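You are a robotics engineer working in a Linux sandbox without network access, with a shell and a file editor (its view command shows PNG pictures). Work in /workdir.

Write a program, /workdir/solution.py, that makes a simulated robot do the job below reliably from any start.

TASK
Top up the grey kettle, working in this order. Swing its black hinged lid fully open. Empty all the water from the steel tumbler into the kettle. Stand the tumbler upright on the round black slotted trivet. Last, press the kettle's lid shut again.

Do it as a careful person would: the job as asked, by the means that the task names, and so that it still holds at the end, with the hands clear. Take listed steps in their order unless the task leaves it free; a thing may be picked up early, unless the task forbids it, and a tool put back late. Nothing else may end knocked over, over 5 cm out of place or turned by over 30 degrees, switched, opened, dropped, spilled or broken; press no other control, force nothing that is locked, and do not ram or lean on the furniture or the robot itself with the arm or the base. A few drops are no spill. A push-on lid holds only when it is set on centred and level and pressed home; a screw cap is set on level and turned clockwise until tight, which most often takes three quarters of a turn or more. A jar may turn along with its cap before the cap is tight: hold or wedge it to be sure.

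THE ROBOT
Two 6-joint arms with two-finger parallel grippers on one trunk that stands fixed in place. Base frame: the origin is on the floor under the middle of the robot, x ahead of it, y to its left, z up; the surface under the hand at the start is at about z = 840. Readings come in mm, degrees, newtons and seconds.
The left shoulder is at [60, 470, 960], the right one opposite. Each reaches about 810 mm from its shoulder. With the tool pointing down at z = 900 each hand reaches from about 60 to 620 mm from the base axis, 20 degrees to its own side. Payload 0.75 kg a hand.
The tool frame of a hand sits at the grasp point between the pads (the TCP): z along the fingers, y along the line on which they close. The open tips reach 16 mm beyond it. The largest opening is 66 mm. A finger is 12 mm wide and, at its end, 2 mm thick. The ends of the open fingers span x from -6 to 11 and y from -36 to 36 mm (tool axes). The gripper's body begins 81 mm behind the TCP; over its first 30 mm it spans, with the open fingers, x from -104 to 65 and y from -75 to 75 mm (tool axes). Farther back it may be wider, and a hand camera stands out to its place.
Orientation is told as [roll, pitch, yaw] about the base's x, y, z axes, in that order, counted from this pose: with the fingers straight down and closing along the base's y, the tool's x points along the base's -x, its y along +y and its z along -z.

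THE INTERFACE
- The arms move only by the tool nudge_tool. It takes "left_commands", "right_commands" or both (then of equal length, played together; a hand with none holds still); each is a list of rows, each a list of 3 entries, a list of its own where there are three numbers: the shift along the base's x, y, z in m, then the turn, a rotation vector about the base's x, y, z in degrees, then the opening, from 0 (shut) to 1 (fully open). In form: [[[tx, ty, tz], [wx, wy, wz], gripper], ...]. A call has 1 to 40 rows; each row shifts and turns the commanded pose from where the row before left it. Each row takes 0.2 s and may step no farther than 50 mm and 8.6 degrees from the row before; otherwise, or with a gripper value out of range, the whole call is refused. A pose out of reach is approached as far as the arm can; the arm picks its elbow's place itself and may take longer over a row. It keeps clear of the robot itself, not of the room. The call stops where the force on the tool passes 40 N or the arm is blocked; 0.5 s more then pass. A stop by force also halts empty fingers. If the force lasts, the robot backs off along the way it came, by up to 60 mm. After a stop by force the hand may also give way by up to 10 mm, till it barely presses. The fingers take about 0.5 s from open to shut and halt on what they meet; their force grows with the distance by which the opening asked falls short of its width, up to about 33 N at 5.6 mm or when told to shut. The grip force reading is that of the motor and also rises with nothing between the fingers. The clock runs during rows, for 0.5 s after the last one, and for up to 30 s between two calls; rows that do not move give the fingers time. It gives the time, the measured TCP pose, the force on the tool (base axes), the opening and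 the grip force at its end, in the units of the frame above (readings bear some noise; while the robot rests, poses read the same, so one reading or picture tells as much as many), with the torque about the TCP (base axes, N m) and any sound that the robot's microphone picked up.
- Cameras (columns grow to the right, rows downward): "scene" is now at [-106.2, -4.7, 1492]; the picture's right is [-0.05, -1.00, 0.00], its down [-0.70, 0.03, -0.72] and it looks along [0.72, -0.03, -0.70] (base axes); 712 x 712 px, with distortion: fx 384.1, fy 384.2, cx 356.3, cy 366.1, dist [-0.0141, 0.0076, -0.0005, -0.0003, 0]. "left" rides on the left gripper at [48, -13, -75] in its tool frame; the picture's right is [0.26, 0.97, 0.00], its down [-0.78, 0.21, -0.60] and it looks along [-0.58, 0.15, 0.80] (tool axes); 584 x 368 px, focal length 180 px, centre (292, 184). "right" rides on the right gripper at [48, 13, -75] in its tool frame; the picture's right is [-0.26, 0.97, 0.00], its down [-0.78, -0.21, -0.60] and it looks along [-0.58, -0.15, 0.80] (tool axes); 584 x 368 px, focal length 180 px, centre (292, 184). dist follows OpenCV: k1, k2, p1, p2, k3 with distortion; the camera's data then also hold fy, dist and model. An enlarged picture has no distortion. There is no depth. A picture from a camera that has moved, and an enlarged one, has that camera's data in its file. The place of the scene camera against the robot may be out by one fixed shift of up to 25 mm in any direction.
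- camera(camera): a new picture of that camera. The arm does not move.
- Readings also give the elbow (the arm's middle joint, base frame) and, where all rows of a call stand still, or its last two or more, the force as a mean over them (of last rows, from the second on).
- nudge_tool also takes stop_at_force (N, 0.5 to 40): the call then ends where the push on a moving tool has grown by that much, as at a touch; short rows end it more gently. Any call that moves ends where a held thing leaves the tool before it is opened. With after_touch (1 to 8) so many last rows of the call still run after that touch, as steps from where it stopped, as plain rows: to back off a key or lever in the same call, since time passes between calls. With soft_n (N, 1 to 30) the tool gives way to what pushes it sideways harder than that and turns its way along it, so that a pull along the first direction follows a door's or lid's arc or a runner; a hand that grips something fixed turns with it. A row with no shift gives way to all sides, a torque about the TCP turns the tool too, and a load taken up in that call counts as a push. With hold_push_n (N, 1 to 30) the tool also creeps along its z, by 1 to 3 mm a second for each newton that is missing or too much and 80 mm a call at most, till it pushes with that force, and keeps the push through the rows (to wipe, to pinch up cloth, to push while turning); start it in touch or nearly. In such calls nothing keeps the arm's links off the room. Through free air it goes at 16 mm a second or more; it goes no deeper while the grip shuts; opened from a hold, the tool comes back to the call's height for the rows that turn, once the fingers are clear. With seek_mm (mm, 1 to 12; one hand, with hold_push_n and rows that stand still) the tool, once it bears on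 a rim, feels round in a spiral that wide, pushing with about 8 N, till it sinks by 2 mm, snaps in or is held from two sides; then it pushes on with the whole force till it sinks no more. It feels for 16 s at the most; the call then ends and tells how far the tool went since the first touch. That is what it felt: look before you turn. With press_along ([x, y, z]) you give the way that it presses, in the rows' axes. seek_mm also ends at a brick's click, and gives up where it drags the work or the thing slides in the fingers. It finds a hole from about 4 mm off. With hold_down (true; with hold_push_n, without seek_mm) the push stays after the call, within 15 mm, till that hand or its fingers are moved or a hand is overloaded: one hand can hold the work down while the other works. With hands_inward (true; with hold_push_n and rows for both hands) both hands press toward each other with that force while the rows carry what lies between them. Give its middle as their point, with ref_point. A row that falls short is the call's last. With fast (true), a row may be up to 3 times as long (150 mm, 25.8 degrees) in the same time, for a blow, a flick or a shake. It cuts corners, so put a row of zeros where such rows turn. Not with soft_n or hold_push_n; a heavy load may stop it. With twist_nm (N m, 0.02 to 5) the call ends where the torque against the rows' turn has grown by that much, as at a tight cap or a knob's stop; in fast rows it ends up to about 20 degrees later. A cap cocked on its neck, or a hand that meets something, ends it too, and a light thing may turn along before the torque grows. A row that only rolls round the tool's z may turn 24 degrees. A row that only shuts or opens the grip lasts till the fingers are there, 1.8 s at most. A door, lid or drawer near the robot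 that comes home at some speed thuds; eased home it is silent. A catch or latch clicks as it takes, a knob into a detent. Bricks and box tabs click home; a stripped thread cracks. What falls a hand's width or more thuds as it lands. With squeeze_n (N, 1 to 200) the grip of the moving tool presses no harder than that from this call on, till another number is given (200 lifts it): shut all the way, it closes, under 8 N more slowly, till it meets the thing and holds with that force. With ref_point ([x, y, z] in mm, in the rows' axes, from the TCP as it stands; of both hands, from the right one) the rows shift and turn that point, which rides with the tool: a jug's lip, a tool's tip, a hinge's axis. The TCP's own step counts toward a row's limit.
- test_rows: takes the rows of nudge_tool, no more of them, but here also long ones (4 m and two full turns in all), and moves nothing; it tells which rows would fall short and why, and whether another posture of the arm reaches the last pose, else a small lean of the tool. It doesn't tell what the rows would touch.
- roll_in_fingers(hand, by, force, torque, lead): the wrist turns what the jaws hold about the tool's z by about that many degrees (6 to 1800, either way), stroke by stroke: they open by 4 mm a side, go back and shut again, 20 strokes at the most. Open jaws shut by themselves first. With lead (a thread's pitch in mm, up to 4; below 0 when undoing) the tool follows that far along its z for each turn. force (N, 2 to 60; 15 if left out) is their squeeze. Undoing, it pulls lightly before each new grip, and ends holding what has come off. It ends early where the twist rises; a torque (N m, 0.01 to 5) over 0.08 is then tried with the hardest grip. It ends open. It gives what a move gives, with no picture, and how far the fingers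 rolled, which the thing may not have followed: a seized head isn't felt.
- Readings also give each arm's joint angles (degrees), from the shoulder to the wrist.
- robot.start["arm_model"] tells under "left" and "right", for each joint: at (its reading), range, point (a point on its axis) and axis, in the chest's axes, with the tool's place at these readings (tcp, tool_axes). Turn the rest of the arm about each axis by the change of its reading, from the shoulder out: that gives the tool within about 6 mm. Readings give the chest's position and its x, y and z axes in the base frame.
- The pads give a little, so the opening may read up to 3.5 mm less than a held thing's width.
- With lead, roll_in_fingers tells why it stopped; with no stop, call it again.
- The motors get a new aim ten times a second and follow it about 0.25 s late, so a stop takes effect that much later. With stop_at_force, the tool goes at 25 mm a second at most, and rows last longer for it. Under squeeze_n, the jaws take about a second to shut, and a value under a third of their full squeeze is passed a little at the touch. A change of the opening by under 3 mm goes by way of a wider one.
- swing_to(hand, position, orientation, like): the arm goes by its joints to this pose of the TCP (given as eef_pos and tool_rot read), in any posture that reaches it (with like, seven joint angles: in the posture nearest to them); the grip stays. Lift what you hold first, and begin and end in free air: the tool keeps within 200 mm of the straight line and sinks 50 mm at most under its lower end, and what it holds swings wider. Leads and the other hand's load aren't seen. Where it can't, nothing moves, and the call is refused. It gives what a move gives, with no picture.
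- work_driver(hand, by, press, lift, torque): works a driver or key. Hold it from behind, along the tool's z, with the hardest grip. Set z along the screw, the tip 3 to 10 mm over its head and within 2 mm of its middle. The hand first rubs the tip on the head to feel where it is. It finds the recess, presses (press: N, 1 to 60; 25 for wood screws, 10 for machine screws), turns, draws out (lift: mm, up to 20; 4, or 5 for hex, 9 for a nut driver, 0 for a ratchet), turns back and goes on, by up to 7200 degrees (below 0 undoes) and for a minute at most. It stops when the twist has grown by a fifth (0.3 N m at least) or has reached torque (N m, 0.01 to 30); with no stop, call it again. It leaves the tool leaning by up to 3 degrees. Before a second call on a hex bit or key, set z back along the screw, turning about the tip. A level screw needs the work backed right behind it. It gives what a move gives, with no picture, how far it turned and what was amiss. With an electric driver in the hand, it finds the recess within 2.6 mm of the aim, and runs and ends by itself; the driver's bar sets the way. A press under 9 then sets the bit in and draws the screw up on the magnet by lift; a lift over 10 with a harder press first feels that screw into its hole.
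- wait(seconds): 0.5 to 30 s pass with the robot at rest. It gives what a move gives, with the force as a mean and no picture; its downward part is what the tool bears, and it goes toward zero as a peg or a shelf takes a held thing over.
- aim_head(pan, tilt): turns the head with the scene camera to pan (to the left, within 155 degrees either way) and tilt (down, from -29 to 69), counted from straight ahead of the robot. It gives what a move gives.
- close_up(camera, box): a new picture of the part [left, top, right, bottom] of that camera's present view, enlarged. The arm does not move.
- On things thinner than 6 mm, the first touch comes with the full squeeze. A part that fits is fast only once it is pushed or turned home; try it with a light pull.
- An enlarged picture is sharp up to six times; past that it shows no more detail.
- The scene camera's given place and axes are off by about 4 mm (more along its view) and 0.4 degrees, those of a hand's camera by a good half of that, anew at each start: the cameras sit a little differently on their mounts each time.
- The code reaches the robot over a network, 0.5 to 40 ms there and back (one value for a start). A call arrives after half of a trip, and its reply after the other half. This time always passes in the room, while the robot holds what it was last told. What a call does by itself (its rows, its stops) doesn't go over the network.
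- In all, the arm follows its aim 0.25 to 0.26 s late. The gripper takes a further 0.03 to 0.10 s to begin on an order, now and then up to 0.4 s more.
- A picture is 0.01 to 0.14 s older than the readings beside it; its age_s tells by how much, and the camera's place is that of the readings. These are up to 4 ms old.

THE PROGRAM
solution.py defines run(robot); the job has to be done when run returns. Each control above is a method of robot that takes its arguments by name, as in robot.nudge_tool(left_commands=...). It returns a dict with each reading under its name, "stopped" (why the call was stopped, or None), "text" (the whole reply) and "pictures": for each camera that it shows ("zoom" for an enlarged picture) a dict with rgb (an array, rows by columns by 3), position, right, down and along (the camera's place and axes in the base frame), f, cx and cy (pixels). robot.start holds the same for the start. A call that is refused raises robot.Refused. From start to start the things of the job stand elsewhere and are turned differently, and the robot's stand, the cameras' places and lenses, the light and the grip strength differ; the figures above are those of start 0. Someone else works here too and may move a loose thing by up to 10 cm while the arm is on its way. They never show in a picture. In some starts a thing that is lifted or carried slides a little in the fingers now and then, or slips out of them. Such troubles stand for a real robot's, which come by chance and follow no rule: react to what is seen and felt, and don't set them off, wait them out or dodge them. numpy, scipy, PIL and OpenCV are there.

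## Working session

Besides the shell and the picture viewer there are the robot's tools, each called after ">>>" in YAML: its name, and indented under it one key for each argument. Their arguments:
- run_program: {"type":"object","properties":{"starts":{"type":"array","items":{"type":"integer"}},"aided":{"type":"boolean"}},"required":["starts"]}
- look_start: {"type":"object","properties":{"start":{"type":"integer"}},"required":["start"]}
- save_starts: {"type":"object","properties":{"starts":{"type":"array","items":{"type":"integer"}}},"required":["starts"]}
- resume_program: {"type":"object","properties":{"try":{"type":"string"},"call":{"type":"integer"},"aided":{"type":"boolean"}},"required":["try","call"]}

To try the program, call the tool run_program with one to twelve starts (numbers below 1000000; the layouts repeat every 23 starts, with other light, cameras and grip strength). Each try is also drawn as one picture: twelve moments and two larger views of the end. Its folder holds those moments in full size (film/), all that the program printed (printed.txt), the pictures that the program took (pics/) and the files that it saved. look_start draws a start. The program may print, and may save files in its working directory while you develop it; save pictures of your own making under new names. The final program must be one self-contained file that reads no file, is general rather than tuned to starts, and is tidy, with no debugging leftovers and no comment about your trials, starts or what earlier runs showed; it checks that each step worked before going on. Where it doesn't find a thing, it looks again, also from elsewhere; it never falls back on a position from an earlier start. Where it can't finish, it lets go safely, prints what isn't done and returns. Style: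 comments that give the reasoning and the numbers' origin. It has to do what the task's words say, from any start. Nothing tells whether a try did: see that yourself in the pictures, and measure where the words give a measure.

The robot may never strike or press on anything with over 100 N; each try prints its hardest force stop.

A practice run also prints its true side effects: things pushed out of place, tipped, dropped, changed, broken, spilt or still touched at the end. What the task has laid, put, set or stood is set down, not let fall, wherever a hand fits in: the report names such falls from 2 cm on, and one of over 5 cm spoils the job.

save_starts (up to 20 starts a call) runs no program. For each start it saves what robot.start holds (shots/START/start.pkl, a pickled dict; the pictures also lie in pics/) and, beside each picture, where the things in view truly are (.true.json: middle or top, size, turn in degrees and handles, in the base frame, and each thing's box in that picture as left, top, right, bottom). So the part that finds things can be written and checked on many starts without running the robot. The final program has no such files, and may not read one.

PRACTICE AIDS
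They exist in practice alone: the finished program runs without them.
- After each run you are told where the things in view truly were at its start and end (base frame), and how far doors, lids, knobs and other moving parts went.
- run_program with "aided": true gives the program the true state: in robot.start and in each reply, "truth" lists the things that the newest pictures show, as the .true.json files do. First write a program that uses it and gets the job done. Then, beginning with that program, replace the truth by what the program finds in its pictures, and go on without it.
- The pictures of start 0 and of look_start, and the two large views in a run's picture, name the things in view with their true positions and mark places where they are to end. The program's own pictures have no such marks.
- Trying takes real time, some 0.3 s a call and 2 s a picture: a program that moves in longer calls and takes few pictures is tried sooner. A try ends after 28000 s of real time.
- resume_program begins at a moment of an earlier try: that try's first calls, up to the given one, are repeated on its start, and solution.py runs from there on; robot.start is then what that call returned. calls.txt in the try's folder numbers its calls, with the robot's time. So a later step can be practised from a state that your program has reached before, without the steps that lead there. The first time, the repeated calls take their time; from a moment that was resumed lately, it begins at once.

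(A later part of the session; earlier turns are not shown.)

```bash
cd /workdir; ls; ls src dev; wc -l src/*; cat src/10_geometry.py src/20_arm.py
```

```text
__pycache__
dev
pics
runs
shots
solution.py
src
start0
dev:
a.png
base.py
bund.py
bund2.py
c1.py
c2.py
c3.py
c4.py
data.py
devkit.py
e1.py
e10.py
e2.py
e3.py
e4.py
e5.py
e6.py
e7.py
e8.py
e9.py
geo.py
layouts.py
m0.png
m1.png
mk.sh
mont.py
off.py
p1.py
p2.py
p3.py
p4.py
p5.py
p6.py
post.py
postures.npy
reg.py
reg2.py
show.sh
stub.py
t1.py
t2.py
t3.py
t4.py
t5.py
t6.py
v1.py

src:
10_geometry.py
20_arm.py
30_calibration.py
40_shapes.py
50_plans.py
80_job.py
  130 src/10_geometry.py
  242 src/20_arm.py
  137 src/30_calibration.py
  135 src/40_shapes.py
  391 src/50_plans.py
  361 src/80_job.py
 1396 total
import functools

import cv2
import numpy as np
from scipy.ndimage import map_coordinates
from scipy.optimize import least_squares
from scipy.spatial.transform import Rotation

# Lengths are in mm and angles in degrees, in the robot's base frame unless said otherwise.
COUNTER = 840.0
UP = np.array([0.0, 0.0, 1.0])
SIDES = ("left", "right")


class Trouble(Exception):
    """A step that cannot be finished."""


class Setback(Trouble):
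    """A step that went wrong, but may be tried again after a new look."""


# ------------------------------------------------------------------ geometry

def sin(angle):
    return np.sin(np.radians(angle))


def cos(angle):
    return np.cos(np.radians(angle))


def atan2(y, x):
    return np.degrees(np.arctan2(y, x))


def acos(value):
    return np.degrees(np.arccos(np.clip(value, -1, 1)))


def wrap(angle):
    return (angle + 180) % 360 - 180


def norm(vectors):
    return np.linalg.norm(vectors, axis=-1)


def vec(x, y, z):
    return np.stack(np.broadcast_arrays(x, y, z), -1).astype(float)


def rot_y(angle):
    c, s = cos(angle), sin(angle)
    return np.stack([vec(c, 0, s), vec(0 * c, 1, 0), vec(-s, 0, c)], -2)


def rot_z(angle):
    c, s = cos(angle), sin(angle)
    return np.stack([vec(c, -s, 0), vec(s, c, 0), vec(0 * c, 0, 1)], -2)


def rot(vector):
    return Rotation.from_rotvec(vector, degrees=True).as_matrix()


def rotvec(matrix):
    return Rotation.from_matrix(matrix).as_rotvec(degrees=True)


def inv(matrix):
    return np.swapaxes(matrix, -1, -2)


def apply(matrix, vectors):
    return (matrix @ np.asarray(vectors, float)[..., None])[..., 0]


def ring(radius, z, count):
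    angle = np.arange(count) * 360 / count
    return vec(radius * cos(angle), radius * sin(angle), z)


class View:
    """A picture with its camera. Pixel (0, 0) is the top left corner of the first pixel."""

    def __init__(self, rgb, position, axes, focal, centre):
        self.rgb, self.position, self.axes = rgb, position, axes
        self.focal, self.centre = focal, centre

    @classmethod
    def of(cls, picture):
        axes = np.array([picture["right"], picture["down"], picture["along"]], float).T
        return cls(np.asarray(picture["rgb"]), np.array(picture["position"], float), axes,
                   picture["f"], np.array([picture["cx"], picture["cy"]], float))

    def moved(self, error):
        """The same picture from a camera shifted by error[:3] and turned by error[3:]."""
        return View(self.rgb, self.position + error[:3], rot(error[3:]) @ self.axes,
                    self.focal, self.centre)

    def depth(self, points):
        return (points - self.position) @ self.axes[:, 2]

    def pixel(self, points):
        local = (points - self.position) @ self.axes
        return self.centre + self.focal * local[..., :2] / np.maximum(local[..., 2:], 1.0)

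    def on_level(self, pixels, z):
        """Where the rays through these pixels meet the level plane at height z."""
        flat = (pixels - self.centre) / self.focal
        ray = vec(flat[..., 0], flat[..., 1], 1) @ self.axes.T
        return self.position + ray * ((z - self.position[2]) / ray[..., 2])[..., None]

    def shows(self, points, margin=1):
        size = np.array(self.rgb.shape[1::-1])
        pixels = self.pixel(points)
        return (self.depth(points) > 10) & ((pixels > margin) & (pixels < size - margin)).all(-1)

    def sample(self, image, points):
        """The values of an image of this view at a 2-d array of points."""
        pixels = (self.pixel(points) - 0.5).astype(np.float32)
        return cv2.remap(image, pixels[..., 0], pixels[..., 1], cv2.INTER_LINEAR,
                         borderMode=cv2.BORDER_REPLICATE)

    def brightness(self, blur):
        """Log brightness, so that a step means the same contrast in any light."""
        grey = self.rgb.astype(np.float32).mean(2)
        return np.log(cv2.GaussianBlur(grey, (0, 0), blur) + 12)


# ------------------------------------------------------------------ the arms

# Link sizes and joint ranges as robot.start["arm_model"] gives them. The joints are waist,
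# shoulder, elbow, forearm roll, wrist pitch and hand roll; at zero all links point up.
UPPER_ARM = np.array([59.6, 0.0, 300.0])
FOREARM, HAND = 300.0, 199.7
FOOT = np.array([0.0, 0.0, -127.0])         # the arm's mounting plate, from the shoulder
# The ranges keep 5 degrees off the stops. The elbow stays bent by 35 degrees, because on a
# straighter arm the joints' friction alone reads as a force near the 40 N that ends a move.
JOINT_LOW = np.array([-170.0, -99, 35, -165, -100, -168])
JOINT_HIGH = np.array([170.0, 65, 170, 165, 121, 168])
OPENING = 66.0
TOOL_DOWN = np.diag([-1.0, 1, -1])          # the tool's axes where its orientation reads zero


def arm_links(q):
    """Elbow, wrist, TCP (all from the shoulder) and tool axes at these joint angles."""
    waist = rot_z(q[..., 0])
    elbow = apply(waist @ rot_y(q[..., 1]), UPPER_ARM)
    forearm = waist @ rot_y(q[..., 1] + q[..., 2])
    wrist = elbow + FOREARM * forearm[..., 2]
    tool = forearm @ rot_z(q[..., 3]) @ rot_y(q[..., 4]) @ rot_z(q[..., 5])
    return elbow, wrist, wrist + HAND * tool[..., 2], tool


def arm_joints(tcp, tool, roll):
    """The elbow-up joint angles for a pose, with the forearm rolled least from `roll`.

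    At a straight wrist the forearm's roll is undetermined. Within about 2 degrees of that it
    is left as it was, which costs less than a degree of the tool's direction.
    """
    wrist = tcp - HAND * tool[..., 2]
    upper, reach = norm(UPPER_ARM), norm(wrist)
    kink = atan2(UPPER_ARM[0], UPPER_ARM[2])
    waist = atan2(wrist[..., 1], wrist[..., 0])
    shoulder = (atan2(norm(wrist[..., :2]), wrist[..., 2]) - kink
                - acos((reach ** 2 + upper ** 2 - FOREARM ** 2) / (2 * reach * upper)))
    elbow = acos((reach ** 2 - upper ** 2 - FOREARM ** 2) / (2 * upper * FOREARM)) + kink
    m = inv(rot_z(waist) @ rot_y(shoulder + elbow)) @ tool
    bend = (1 - m[..., 2, 2] ** 2) ** 2
    change = wrap(2 * (atan2(m[..., 1, 2], m[..., 0, 2]) - roll)) / 2
    roll = roll + change * bend / (bend + sin(2) ** 4)
    m = rot_z(-roll) @ m
    pitch = atan2(m[..., 0, 2], m[..., 2, 2])
    m = rot_y(-pitch) @ m
    return np.stack([waist, shoulder, elbow, roll, pitch, atan2(m[..., 1, 0], m[..., 0, 0])], -1)


def in_range(q):
    return ((q > JOINT_LOW) & (q < JOINT_HIGH)).all(-1)


class Arm:
    """One arm: where its hand truly is, and moves that make up for friction and sag.

    The readings are off by a fixed error in each joint's zero, a lean of the mounting plate
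    and the seat of the hand camera. These are unknown at first and are set by Calibration.
    """

    def __init__(self, robot, side):
        self.robot, self.side = robot, side
        self.sign = 1 if side == "right" else -1
        self.mirror = np.array([self.sign, 1, 1, self.sign, 1, self.sign])
        self.shoulder = np.array([60.0, -470.0 * self.sign, 960.0])
        self.zeros, self.lean, self.base = np.zeros(6), np.eye(3), self.shoulder
        self.seat = np.zeros(6)
        self.grip = 1.0
        self.load = 0.0                     # kg in the fingers
        self.way = np.zeros(6)              # the way that each joint last moved
        self.take(robot.start)
        self.home = self.aim = self.command = self.q
        self.bias = np.zeros(6)             # what the commands need beyond their lead

    def set_errors(self, errors):
        self.zeros, self.seat = errors[:6], errors[11:]
        self.lean = rot([errors[6], errors[7], 0])
        self.base = self.shoulder + FOOT - self.lean @ FOOT + errors[8:11]

    def take(self, reply):
        """Note the readings of a reply."""
        self.q = np.delete(np.array(reply[self.side + "_joint angles"], float), 2) * self.mirror
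        turn = Rotation.from_euler("xyz", reply[self.side + "_tool_rot"], degrees=True)
        self.reading = (self.q, np.array(reply[self.side + "_eef_pos"], float),
                        turn.as_matrix() @ TOOL_DOWN)
        self.opening = reply[self.side + "_opening"]
        self.force = np.array(reply[self.side + "_force"], float)
        self.reply = reply

    # -- true poses

    def links(self, q):
        """True elbow, wrist, TCP and tool axes at these joint readings."""
        *points, tool = arm_links(q + self.zeros)
        return [self.base + apply(self.lean, point) for point in points] + [self.lean @ tool]

    def pose(self, reading=None):
        """The true TCP and tool axes. The pose reading is finer than the joint readings."""
        q, tcp, tool = reading or self.reading
        _, _, told_tcp, told_tool = arm_links(q)
        _, _, true_tcp, true_tool = self.links(q)
        turn = true_tool @ told_tool.T
        return true_tcp + turn @ (tcp - self.shoulder - told_tcp), turn @ tool

    def true_view(self, view, reading):
        """A picture of the hand camera with the camera where it truly was."""
        _, told_tcp, told_tool = reading
        tcp, tool = self.pose(reading)
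        position = tcp + tool @ (told_tool.T @ (view.position - told_tcp) + self.seat[:3])
        axes = tool @ rot(self.seat[3:]) @ told_tool.T @ view.axes
        return View(view.rgb, position, axes, view.focal, view.centre)

    def axes(self, point, pitch, slant=0.0, roll=0.0):
        """Tool axes that point from the shoulder toward the point, pitched down, slanted to
        the left and rolled. With no slant the forearm needn't roll, so the wrist can pass
        through its straight, singular posture."""
        local = apply(self.lean.T, point - self.base)
        heading = atan2(local[..., 1], local[..., 0]) + slant
        return self.lean @ rot_z(heading) @ rot_y(pitch + 90.0) @ rot_z(roll)

    def joints(self, tcp, tool, near=None):
        """Joint readings for a true pose, with the forearm rolled little or as in near."""
        roll = 0.0 if near is None else near[..., 3] + self.zeros[3]
        return arm_joints(apply(self.lean.T, tcp - self.base), self.lean.T @ tool, roll) - self.zeros

    def joint_path(self, tcps, tools, near=None):
        """Joint readings along poses (first axis), each wrist posture near the one before."""
        path = []
        for tcp, tool in zip(tcps, tools):
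            near = self.joints(tcp, tool, near)
            path.append(near)

    # -- moving

    def lead(self, q, way):
        """How far the command must be ahead of each joint to move it that way.

        Stepping the joints to and fro shows it: going up, the shoulder trails by 0.3 degrees
        for each N m that it bears and the elbow by 0.15; going down they trail by 0.35 and
        0.1 degrees, and the other joints trail by about 0.1 either way.
        """
        elbow, wrist, tcp, _ = [norm(point[:2]) / 1000 for point in arm_links(q)]
        at_elbow = 9.81 * (1.25 * (wrist - elbow) + 0.4 * (tcp - wrist) + self.load * (tcp - elbow))
        at_shoulder = at_elbow + 9.81 * (2.1 + self.load) * elbow * np.sign(q[1] + 11.2)
        forward = np.array([0.1, 0.35, 0.1, 0.1, 0.1, 0.1])
        backward = -np.array([0.1, 0.3 * max(at_shoulder, 1), 0.15 * at_elbow, 0.1, 0.1, 0.1])
        return (forward + backward) / 2 + way * (forward - backward) / 2

    def learn(self):
        """Take the error at rest in free air for a fault of the lead, and aim anew from here.

        The limits are the largest such faults. They keep a blocked hand from pushing ever harder.
        """
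        limit = np.array([0.5, 0.8, 0.8, 2, 2, 2])
        self.bias = np.clip(self.command - self.q - self.lead(self.q, self.way), -limit, limit)
        self.aim = self.q

    def finish(self, reply):
        """Note how a move ended, and raise a Setback if it did not get there."""
        self.take(reply)
        stray = norm(arm_links(self.q)[2] - arm_links(self.aim)[2])
        if reply["stopped"] or stray > 40 or abs(self.q - self.aim).max() > 40:
            self.aim, self.command, self.bias = self.q, self.q, np.zeros(6)
            raise Setback(f"the {self.side} arm did not get there ({reply['stopped']})")

    def swing(self, path):
        """Go straight in the joints through these postures. Rows are no good for changing the
        posture, since they can stall at a straight wrist. Short legs keep swing_to on the line."""
        for goal in path:
            legs = int(np.ceil(abs((goal - self.q) / [45, 45, 45, 90, 70, 180]).max() - 0.01))
            for q in np.linspace(self.q, goal, legs + 1)[1:]:
                self.way = np.where(abs(q - self.q) > 0.5, np.sign(q - self.q), self.way)
                command = q + self.lead(q, self.way)
                _, _, tcp, tool = arm_links(command)
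                turn = Rotation.from_matrix(tool @ TOOL_DOWN).as_euler("xyz", degrees=True)
                reply = self.robot.swing_to(hand=self.side, position=(self.shoulder + tcp).tolist(),
                                            orientation=turn.tolist(),
                                            like=np.insert(command * self.mirror, 2, 0).tolist())
                self.aim, self.command, self.bias = q, command, np.zeros(6)
                self.finish(reply)

    def send(self, steps, rest=1, relaxed=False, **options):
        """One call from the last aim through these joint readings."""
        commands, last = [self.command], self.aim
        for q in steps:
            moves = abs(q - last) > 0.06    # less than that is the readings' rounding
            self.way = np.where(moves, np.sign(q - last), self.way) * (not relaxed)
            last = np.where(moves, q, last)
            commands.append(q + self.lead(q, self.way) + self.bias)
        self.aim, self.command = steps[-1], commands[-1]
        _, _, tcps, tools = arm_links(np.array(commands))
        rows = []
        for shift, turn in zip(np.diff(tcps, axis=0), rotvec(tools[1:] @ inv(tools[:-1]))):
            parts = int(max(norm(shift) / 48, norm(turn) / 8.4)) + 1
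            rows += [[(shift / parts / 1000).tolist(), (turn / parts).tolist(), self.grip]] * parts
        rows += [[[0, 0, 0], [0, 0, 0], self.grip]] * rest
        self.finish(self.robot.nudge_tool(**{self.side + "_commands": rows}, **options))

    def follow(self, path, pace, touching=False):
        """Go along a joint path at pace = (mm, degrees) a row, easing in and out."""
        if not touching:
            self.learn()
        path = np.vstack([self.aim, path])
        _, _, tcps, tools = arm_links(path)
        length = np.maximum(norm(np.diff(tcps, axis=0)) / pace[0],
                            norm(rotvec(tools[1:] @ inv(tools[:-1]))) / pace[1])
        length = np.maximum(length, abs(np.diff(path, axis=0)).max(1) / 10)
        along = np.r_[0, np.cumsum(length + 1e-6)]
        # A call has 40 rows at most and ends at rest, so each part is eased by itself.
        ends = np.linspace(0, along[-1], int(along[-1] / 34) + 2)
        for start, end in zip(ends, ends[1:]):
            count = int(np.ceil(end - start + min(2, end - start)))
            speed = np.minimum(np.minimum(np.arange(count), np.arange(count)[::-1]) + 1, 3)
            marks = start + (end - start) * np.cumsum(speed) / speed.sum()
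            self.send(np.array([np.interp(marks, along, q) for q in path.T]).T)

    def move(self, poses, pace, touching=False):
        """Go through true poses = (TCPs, tool axes)."""
        self.follow(self.joint_path(*poses, near=self.q), pace, touching)

    def settle(self, tcp, tool, within=1.2, tries=5):
        """Work off what is left of the error at a true pose."""
        for _ in range(tries):
            now_tcp, now_tool = self.pose()
            # A degree counts as 1.5 mm. The damping keeps a straight wrist from rolling.
            error = np.r_[tcp - now_tcp, 1.5 * rotvec(tool @ now_tool.T)]
            if norm(error[:3]) < within and norm(error[3:]) < 1.2 * within:
                break
            _, _, tcps, tools = self.links(self.q + np.vstack([np.zeros(6), np.eye(6)]))
            jacobian = np.vstack([(tcps[1:] - tcps[0]).T, 1.5 * rotvec(tools[1:] @ tools[0].T).T])
            step = np.linalg.solve(jacobian.T @ jacobian + 0.05 * np.eye(6), jacobian.T @ error)
            self.learn()
            self.send([self.q + 0.85 * step])

    def set_grip(self, opening, **options):
        self.grip = float(np.clip(opening / OPENING, 0, 1))
        self.send([self.aim], rest=6, **options)

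    def relax(self):
        """Stop pushing: aim at where the arm is, midway within the play of its friction."""
        self.send([self.q], relaxed=True)
```

```bash
cd /workdir; cat src/30_calibration.py src/40_shapes.py
```

```text
# ------------------------------------------------------------------ calibration

CELL = 2.0                                  # about the size of the counter's finest speckles
GRID = vec(*np.meshgrid(np.arange(140, 860, CELL), np.arange(-700, 700, CELL), indexing="ij"),
           COUNTER)
# What the open fingers hide in the left hand's picture; the right one is its mirror image.
FINGER_OUTLINES = [[[0, 118], [242, 120], [240, 160], [150, 320], [100, 368], [0, 368]],
                   [[338, 152], [365, 150], [540, 218], [584, 258], [584, 368], [383, 368]]]


def speckles(brightness, valid):
    """The counter's pattern at sizes from 2 to 10 mm, free of light and shade."""
    weight = valid.astype(np.float32)

    def smooth(cells):
        return (cv2.GaussianBlur(brightness * weight, (0, 0), cells)
                / (cv2.GaussianBlur(weight, (0, 0), cells) + 1e-6))

    return np.clip(smooth(1) - smooth(5), -0.15, 0.15) * weight


def peak_offset(before, peak, after):
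    """Where the parabola through three neighbouring values has its top."""
    return 0.5 * (before - after) / min(before - 2 * peak + after, -1e-9)


class Calibration:
    """Finds the errors of both arms and all three cameras from the speckled counter.

    The scene camera's pictures make a map of the bare counter. Patches of it are found again
    in the hand cameras' pictures, taken in various postures, and one least-squares fit then
    brings all the sightings into agreement, which leaves errors of about a millimetre.
    """

    # The size to be expected of each error, from the robot's description: the scene camera's
    # place and axes; for each arm its joint zeros, lean and place, and the camera's seat.
    SPREAD = np.r_[[10] * 3, [0.5] * 3,
                   np.tile(np.r_[1.5, 1, 1, 3, 2, 3, 0.4, 0.4, [1] * 3, [2] * 3, [0.25] * 3], 2)]

    def __init__(self, arms):
        self.arms = arms
        self.errors = np.zeros(len(self.SPREAD))
        self.sightings = []

    def make_map(self, views, hulls):
        """Map the counter from scene pictures, leaving out the things with these hulls."""
        self.scene = views[0]
        seen = [view.shows(GRID) for view in views]
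        count = np.sum(seen, 0)
        brightness = (sum(view.sample(view.brightness(0.8), GRID) * shown
                          for view, shown in zip(views, seen)) / np.maximum(count, 1))
        brightness = brightness.astype(np.float32)
        # The counter is dark, with weak edges. Anything else lies off its plane.
        smooth = cv2.GaussianBlur(brightness, (0, 0), 1.5)
        usual = np.median(brightness[(count > 0) & (abs(GRID[..., 0] - 420) < 180)])
        other = (smooth > usual + 0.75) | (np.hypot(*np.gradient(smooth)) > 0.1) | (count == 0)
        other = cv2.morphologyEx(other.astype(np.uint8), cv2.MORPH_CLOSE, np.ones((9, 9), np.uint8))
        _, labels, stats, _ = cv2.connectedComponentsWithStats(other)
        other = ((labels > 0) & (stats[labels, cv2.CC_STAT_AREA] > 60)).astype(np.uint8)
        for hull in hulls:
            shadow = self.scene.on_level(self.scene.pixel(hull), COUNTER)
            cells = ((shadow - GRID[0, 0])[:, 1::-1] / CELL).astype(np.int32)
            cv2.fillConvexPoly(other, cv2.convexHull(cells), 1)
        bare = 1 - cv2.dilate(other, np.ones((5, 5), np.uint8))
        # The cupboards below the counter's front edge show as strips nearer than x = 260.
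        _, labels, stats, middles = cv2.connectedComponentsWithStats(bare)
        keep = (stats[:, cv2.CC_STAT_AREA] > 1500) & (GRID[0, 0, 0] + CELL * middles[:, 1] > 260)
        self.bare = keep[labels] & (labels > 0)
        self.map = speckles(brightness, self.bare)

    def patches(self, view, free, half, search):
        """Map points and the pixels at which the view shows them, by patch correlation."""
        ray = GRID - view.position
        footprint = view.depth(GRID) * norm(ray) / abs(ray[..., 2]) / view.focal
        valid = view.shows(GRID) & (view.sample(free, GRID) > 0.99) & (footprint < 9)
        pattern = speckles(view.sample(view.brightness(0.4), GRID), valid)
        usable = cv2.erode((valid & self.bare).astype(np.uint8),
                           np.ones((2 * half - 6,) * 2, np.uint8))
        reach = half + search
        points, pixels = [], []
        for i, j in np.argwhere(usable[reach:-reach:9, reach:-reach:9]) * 9 + reach:
            score = cv2.matchTemplate(self.map[i - reach:i + reach + 1, j - reach:j + reach + 1],
                                      pattern[i - half:i + half + 1, j - half:j + half + 1],
                                      cv2.TM_CCOEFF_NORMED)
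            a, b = np.unravel_index(score.argmax(), score.shape)
            if score[a, b] > 0.5 and 0 < a < 2 * search and 0 < b < 2 * search:
                shift = [a + peak_offset(*score[a - 1:a + 2, b]) - search,
                         b + peak_offset(*score[a, b - 1:b + 2]) - search, 0]
                points.append(GRID[i, j] + CELL * np.array(shift))
                pixels.append(view.pixel(GRID[i, j]))
        return np.array(points), np.array(pixels)

    def sight(self, arm):
        """Take a picture with the open hand and keep its matches. Gives whether it served."""
        told = View.of(arm.robot.camera(camera=arm.side)["pictures"][arm.side])
        free = np.ones(told.rgb.shape[:2], np.float32)
        cv2.fillPoly(free, [np.array(outline) for outline in FINGER_OUTLINES], 0)
        free = free if arm.side == "left" else free[:, ::-1].copy()
        view, error = arm.true_view(told, arm.reading), np.zeros(6)
        # First a wide search (6 degrees at 500 mm), then narrow ones from the pose so found.
        for half, search, tolerance in ((16, 30, 3.0), (12, 5, 1.2), (12, 3, 0.8)):
            points, pixels = self.patches(view.moved(error), free, half, search)
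            if len(points) < 15:
                return False

            def misfit(e):
                return np.r_[(view.moved(e).pixel(points) - pixels).ravel(), e[:3] / 30, e[3:] / 10]

            for scale in (1.5 * tolerance, 0.5 * tolerance):
                error = least_squares(misfit, error, loss="cauchy", f_scale=scale).x
        good = np.flatnonzero(norm(view.moved(error).pixel(points) - pixels) < 0.8)
        if len(good) < max(25, 0.6 * len(points)):
            return False
        good = good[np.linspace(0, len(good) - 1, min(len(good), 70)).astype(int)]
        self.sightings.append((arm, arm.reading, told, self.scene.pixel(points[good]), pixels[good]))
        return True

    def use(self, errors):
        self.errors = errors
        for arm, part in zip(self.arms, np.split(errors[6:], 2)):
            arm.set_errors(part)

    def solve(self):
        """Fit all errors to the sightings. Gives the median misfit in pixels."""
        def misfit(errors):
            self.use(errors)
            scene = self.scene.moved(errors[:6])
            parts = [(arm.true_view(told, reading).pixel(scene.on_level(mapped, COUNTER)) - pixels)
                     .ravel() / 0.5 for arm, reading, told, mapped, pixels in self.sightings]
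            return np.concatenate(parts + [errors / self.SPREAD])

        fit = least_squares(misfit, self.errors, x_scale=self.SPREAD, loss="soft_l1", f_scale=2,
                            ftol=1e-5)
        self.use(fit.x)
        return 0.5 * np.median(abs(fit.fun[:-len(self.SPREAD)]))


# ------------------------------------------------------------------ shapes
# All sizes are measured in enlarged pictures from the calibrated cameras.

def box_points(x, y, z, step=16):
    """Points on the faces of a box with these ranges."""
    axes = [np.linspace(low, high, int((high - low) / step) + 2) for low, high in (x, y, z)]
    points = vec(*np.meshgrid(*axes)).reshape(-1, 3)
    return points[((points == points.min(0)) | (points == points.max(0))).any(1)]


# In tool axes: rail, wrist, the housing on top and its post, and the hand camera underneath.
HAND_BODY = np.vstack([box_points((-22, 22), (-75, 75), (-110, -81), 23),
                       box_points((-26, 26), (-28, 28), (-215, -120), 30),
                       box_points((-104, -56), (-22, 22), (-137, -88), 25),
                       box_points((-55, -25), (-10, 10), (-125, -105), 31),
                       box_points((30, 65), (-24, 24), (-95, -74), 25)])
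# Cross sections of a finger: z, its span in x, and its inner and outer face beyond the opening.
FINGER = np.array([[17, -2, 8, 0, 2], [8, -5, 9, 0, 5], [0, -7, 10, 1, 8], [-10, -11, 12, 1, 12],
                   [-20, -14, 13, 2, 16], [-32, -19, 15, 2, 21], [-45, -24, 22, 3, 27],
                   [-58, -28, 28, 4, 29], [-72, -20, 20, 4, 29]], float)


def hand_points(opening):
    fingers = [[x, side * (opening / 2 + y), z] for z, low, high, inner, outer in FINGER
               for x in (low, (low + high) / 2, high) for y in (inner, outer) for side in (-1, 1)]
    return np.vstack([fingers, HAND_BODY])


def to_rod(points, start, end, radius):
    start, run = np.asarray(start, float), np.subtract(end, start)
    share = np.clip((points - start) @ run / (run @ run), 0, 1)
    return norm(points - start - share[..., None] * run) - radius


def to_prism(*beyond):
    """The distance to a solid, from how far a point is beyond each of its crossing bounds."""
    beyond = np.stack(np.broadcast_arrays(*beyond), -1)
    return norm(np.maximum(beyond, 0)) + np.minimum(beyond.max(-1), 0)


class Kettle:
    """Its own axes start on the counter under the middle of its body, with x to the spout."""

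    RIM, RIM_RADIUS, FOOT_RADIUS = 196.0, 60.0, 79.0
    HINGE = np.array([-61.5, 0, 199])
    KNOB, KNOB_RADIUS = np.array([13.0, 0, 222]), 12.0
    LID_RADIUS, LID_FRONT, LID_UNDER, LID_TOP = 58.0, 42.0, 190.0, 208.0
    OPEN = 82.0                             # the hinge's stop
    HANDLE = np.array([[-58.0, 0, 175], [-102, 0, 177], [-121, 0, 157], [-124, 0, 62],
                       [-105, 0, 45], [-75, 0, 40]])

    def __init__(self, x, y, heading, lid=0.0):
        self.place, self.heading, self.lid = vec(x, y, COUNTER), heading, lid
        self.axes = rot_z(heading)

    def world(self, points):
        return self.place + np.asarray(points, float) @ self.axes.T

    def on_lid(self, points, lid):
        """Where points of the shut lid (kettle's axes) are when it is open by that angle."""
        return self.world(self.HINGE + apply(rot_y(-np.asarray(lid, float)), points - self.HINGE))

    def lid_axes(self, lid):
        return self.axes @ rot_y(-np.asarray(lid, float))

    def hull(self):
        return self.world(np.vstack([ring(88, 0, 24), ring(66, 215, 24), [[86, 0, 200]],
                                     self.HANDLE + [-16, 14, 12], self.HANDLE + [-16, -14, 12]]))

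    def to_body(self, points):
        p = (points - self.place) @ self.axes
        radius = self.FOOT_RADIUS + (self.RIM_RADIUS - self.FOOT_RADIUS) * p[..., 2] / self.RIM
        parts = [to_prism(norm(p[..., :2]) - np.maximum(radius, self.RIM_RADIUS),
                          p[..., 2] - self.RIM),
                 to_rod(p, (50, 0, 184), (71, 0, 187), 11),         # spout
                 to_rod(p, (-38, 65, 22), (-56, 97, 22), 20)]       # switch
        parts += [to_rod(p, a, b, 12) for a, b in zip(self.HANDLE, self.HANDLE[1:])]
        return np.min(parts, 0)

    def to_lid(self, points, lid, knob=True):
        p = (points - self.world(self.HINGE)) @ self.lid_axes(lid) + self.HINGE
        radius = norm(p[..., :2])
        dome = self.LID_TOP - 6 * np.minimum(radius / self.LID_RADIUS, 1) ** 2
        distance = to_prism(np.maximum(radius - self.LID_RADIUS, p[..., 0] - self.LID_FRONT),
                            np.maximum(p[..., 2] - dome, self.LID_UNDER - p[..., 2]))
        if knob:
            distance = np.minimum(distance, to_rod(p, self.KNOB - 12 * UP, self.KNOB - 3 * UP,
                                                   self.KNOB_RADIUS + 1))
        return distance

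    def distance(self, points):
        # The exact shape is slow to ask, and is only needed close by.
        distance = to_rod(points, self.world((-20, 0, 60)), self.world((-20, 0, 200)), 135)
        near = points[distance < 40]
        distance[distance < 40] = np.minimum(self.to_body(near), self.to_lid(near, self.lid))
        return distance


class Tumbler:
    HEIGHT, RIM_RADIUS = 97.0, 38.0
    PROFILE = np.array([[0, 27.3], [85, 33.8], [97, 38.0]])     # height and radius

    def __init__(self, x, y, z=COUNTER):
        self.place = vec(x, y, z)

    @classmethod
    def radius(cls, height):
        return np.interp(height, *cls.PROFILE.T)

    @classmethod
    def points(cls):
        return np.vstack([ring(cls.radius(z), z, 16) for z in (0, 25, 50, 75, cls.HEIGHT)])

    def hull(self):
        return self.place + self.points() * [1.2, 1.2, 1]

    def distance(self, points):
        p = points - self.place
        return to_prism(norm(p[..., :2]) - self.radius(p[..., 2]), p[..., 2] - self.HEIGHT)


class Trivet:
    HEIGHT, RADIUS = 18.0, 90.0

    def __init__(self, x, y):
        self.place = vec(x, y, COUNTER)

    def hull(self):
        return self.place + np.vstack([ring(self.RADIUS + 10, z, 24) for z in (0, self.HEIGHT)])

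    def distance(self, points):
        p = points - self.place
        return to_prism(norm(p[..., :2]) - self.RADIUS, p[..., 2] - self.HEIGHT)
```

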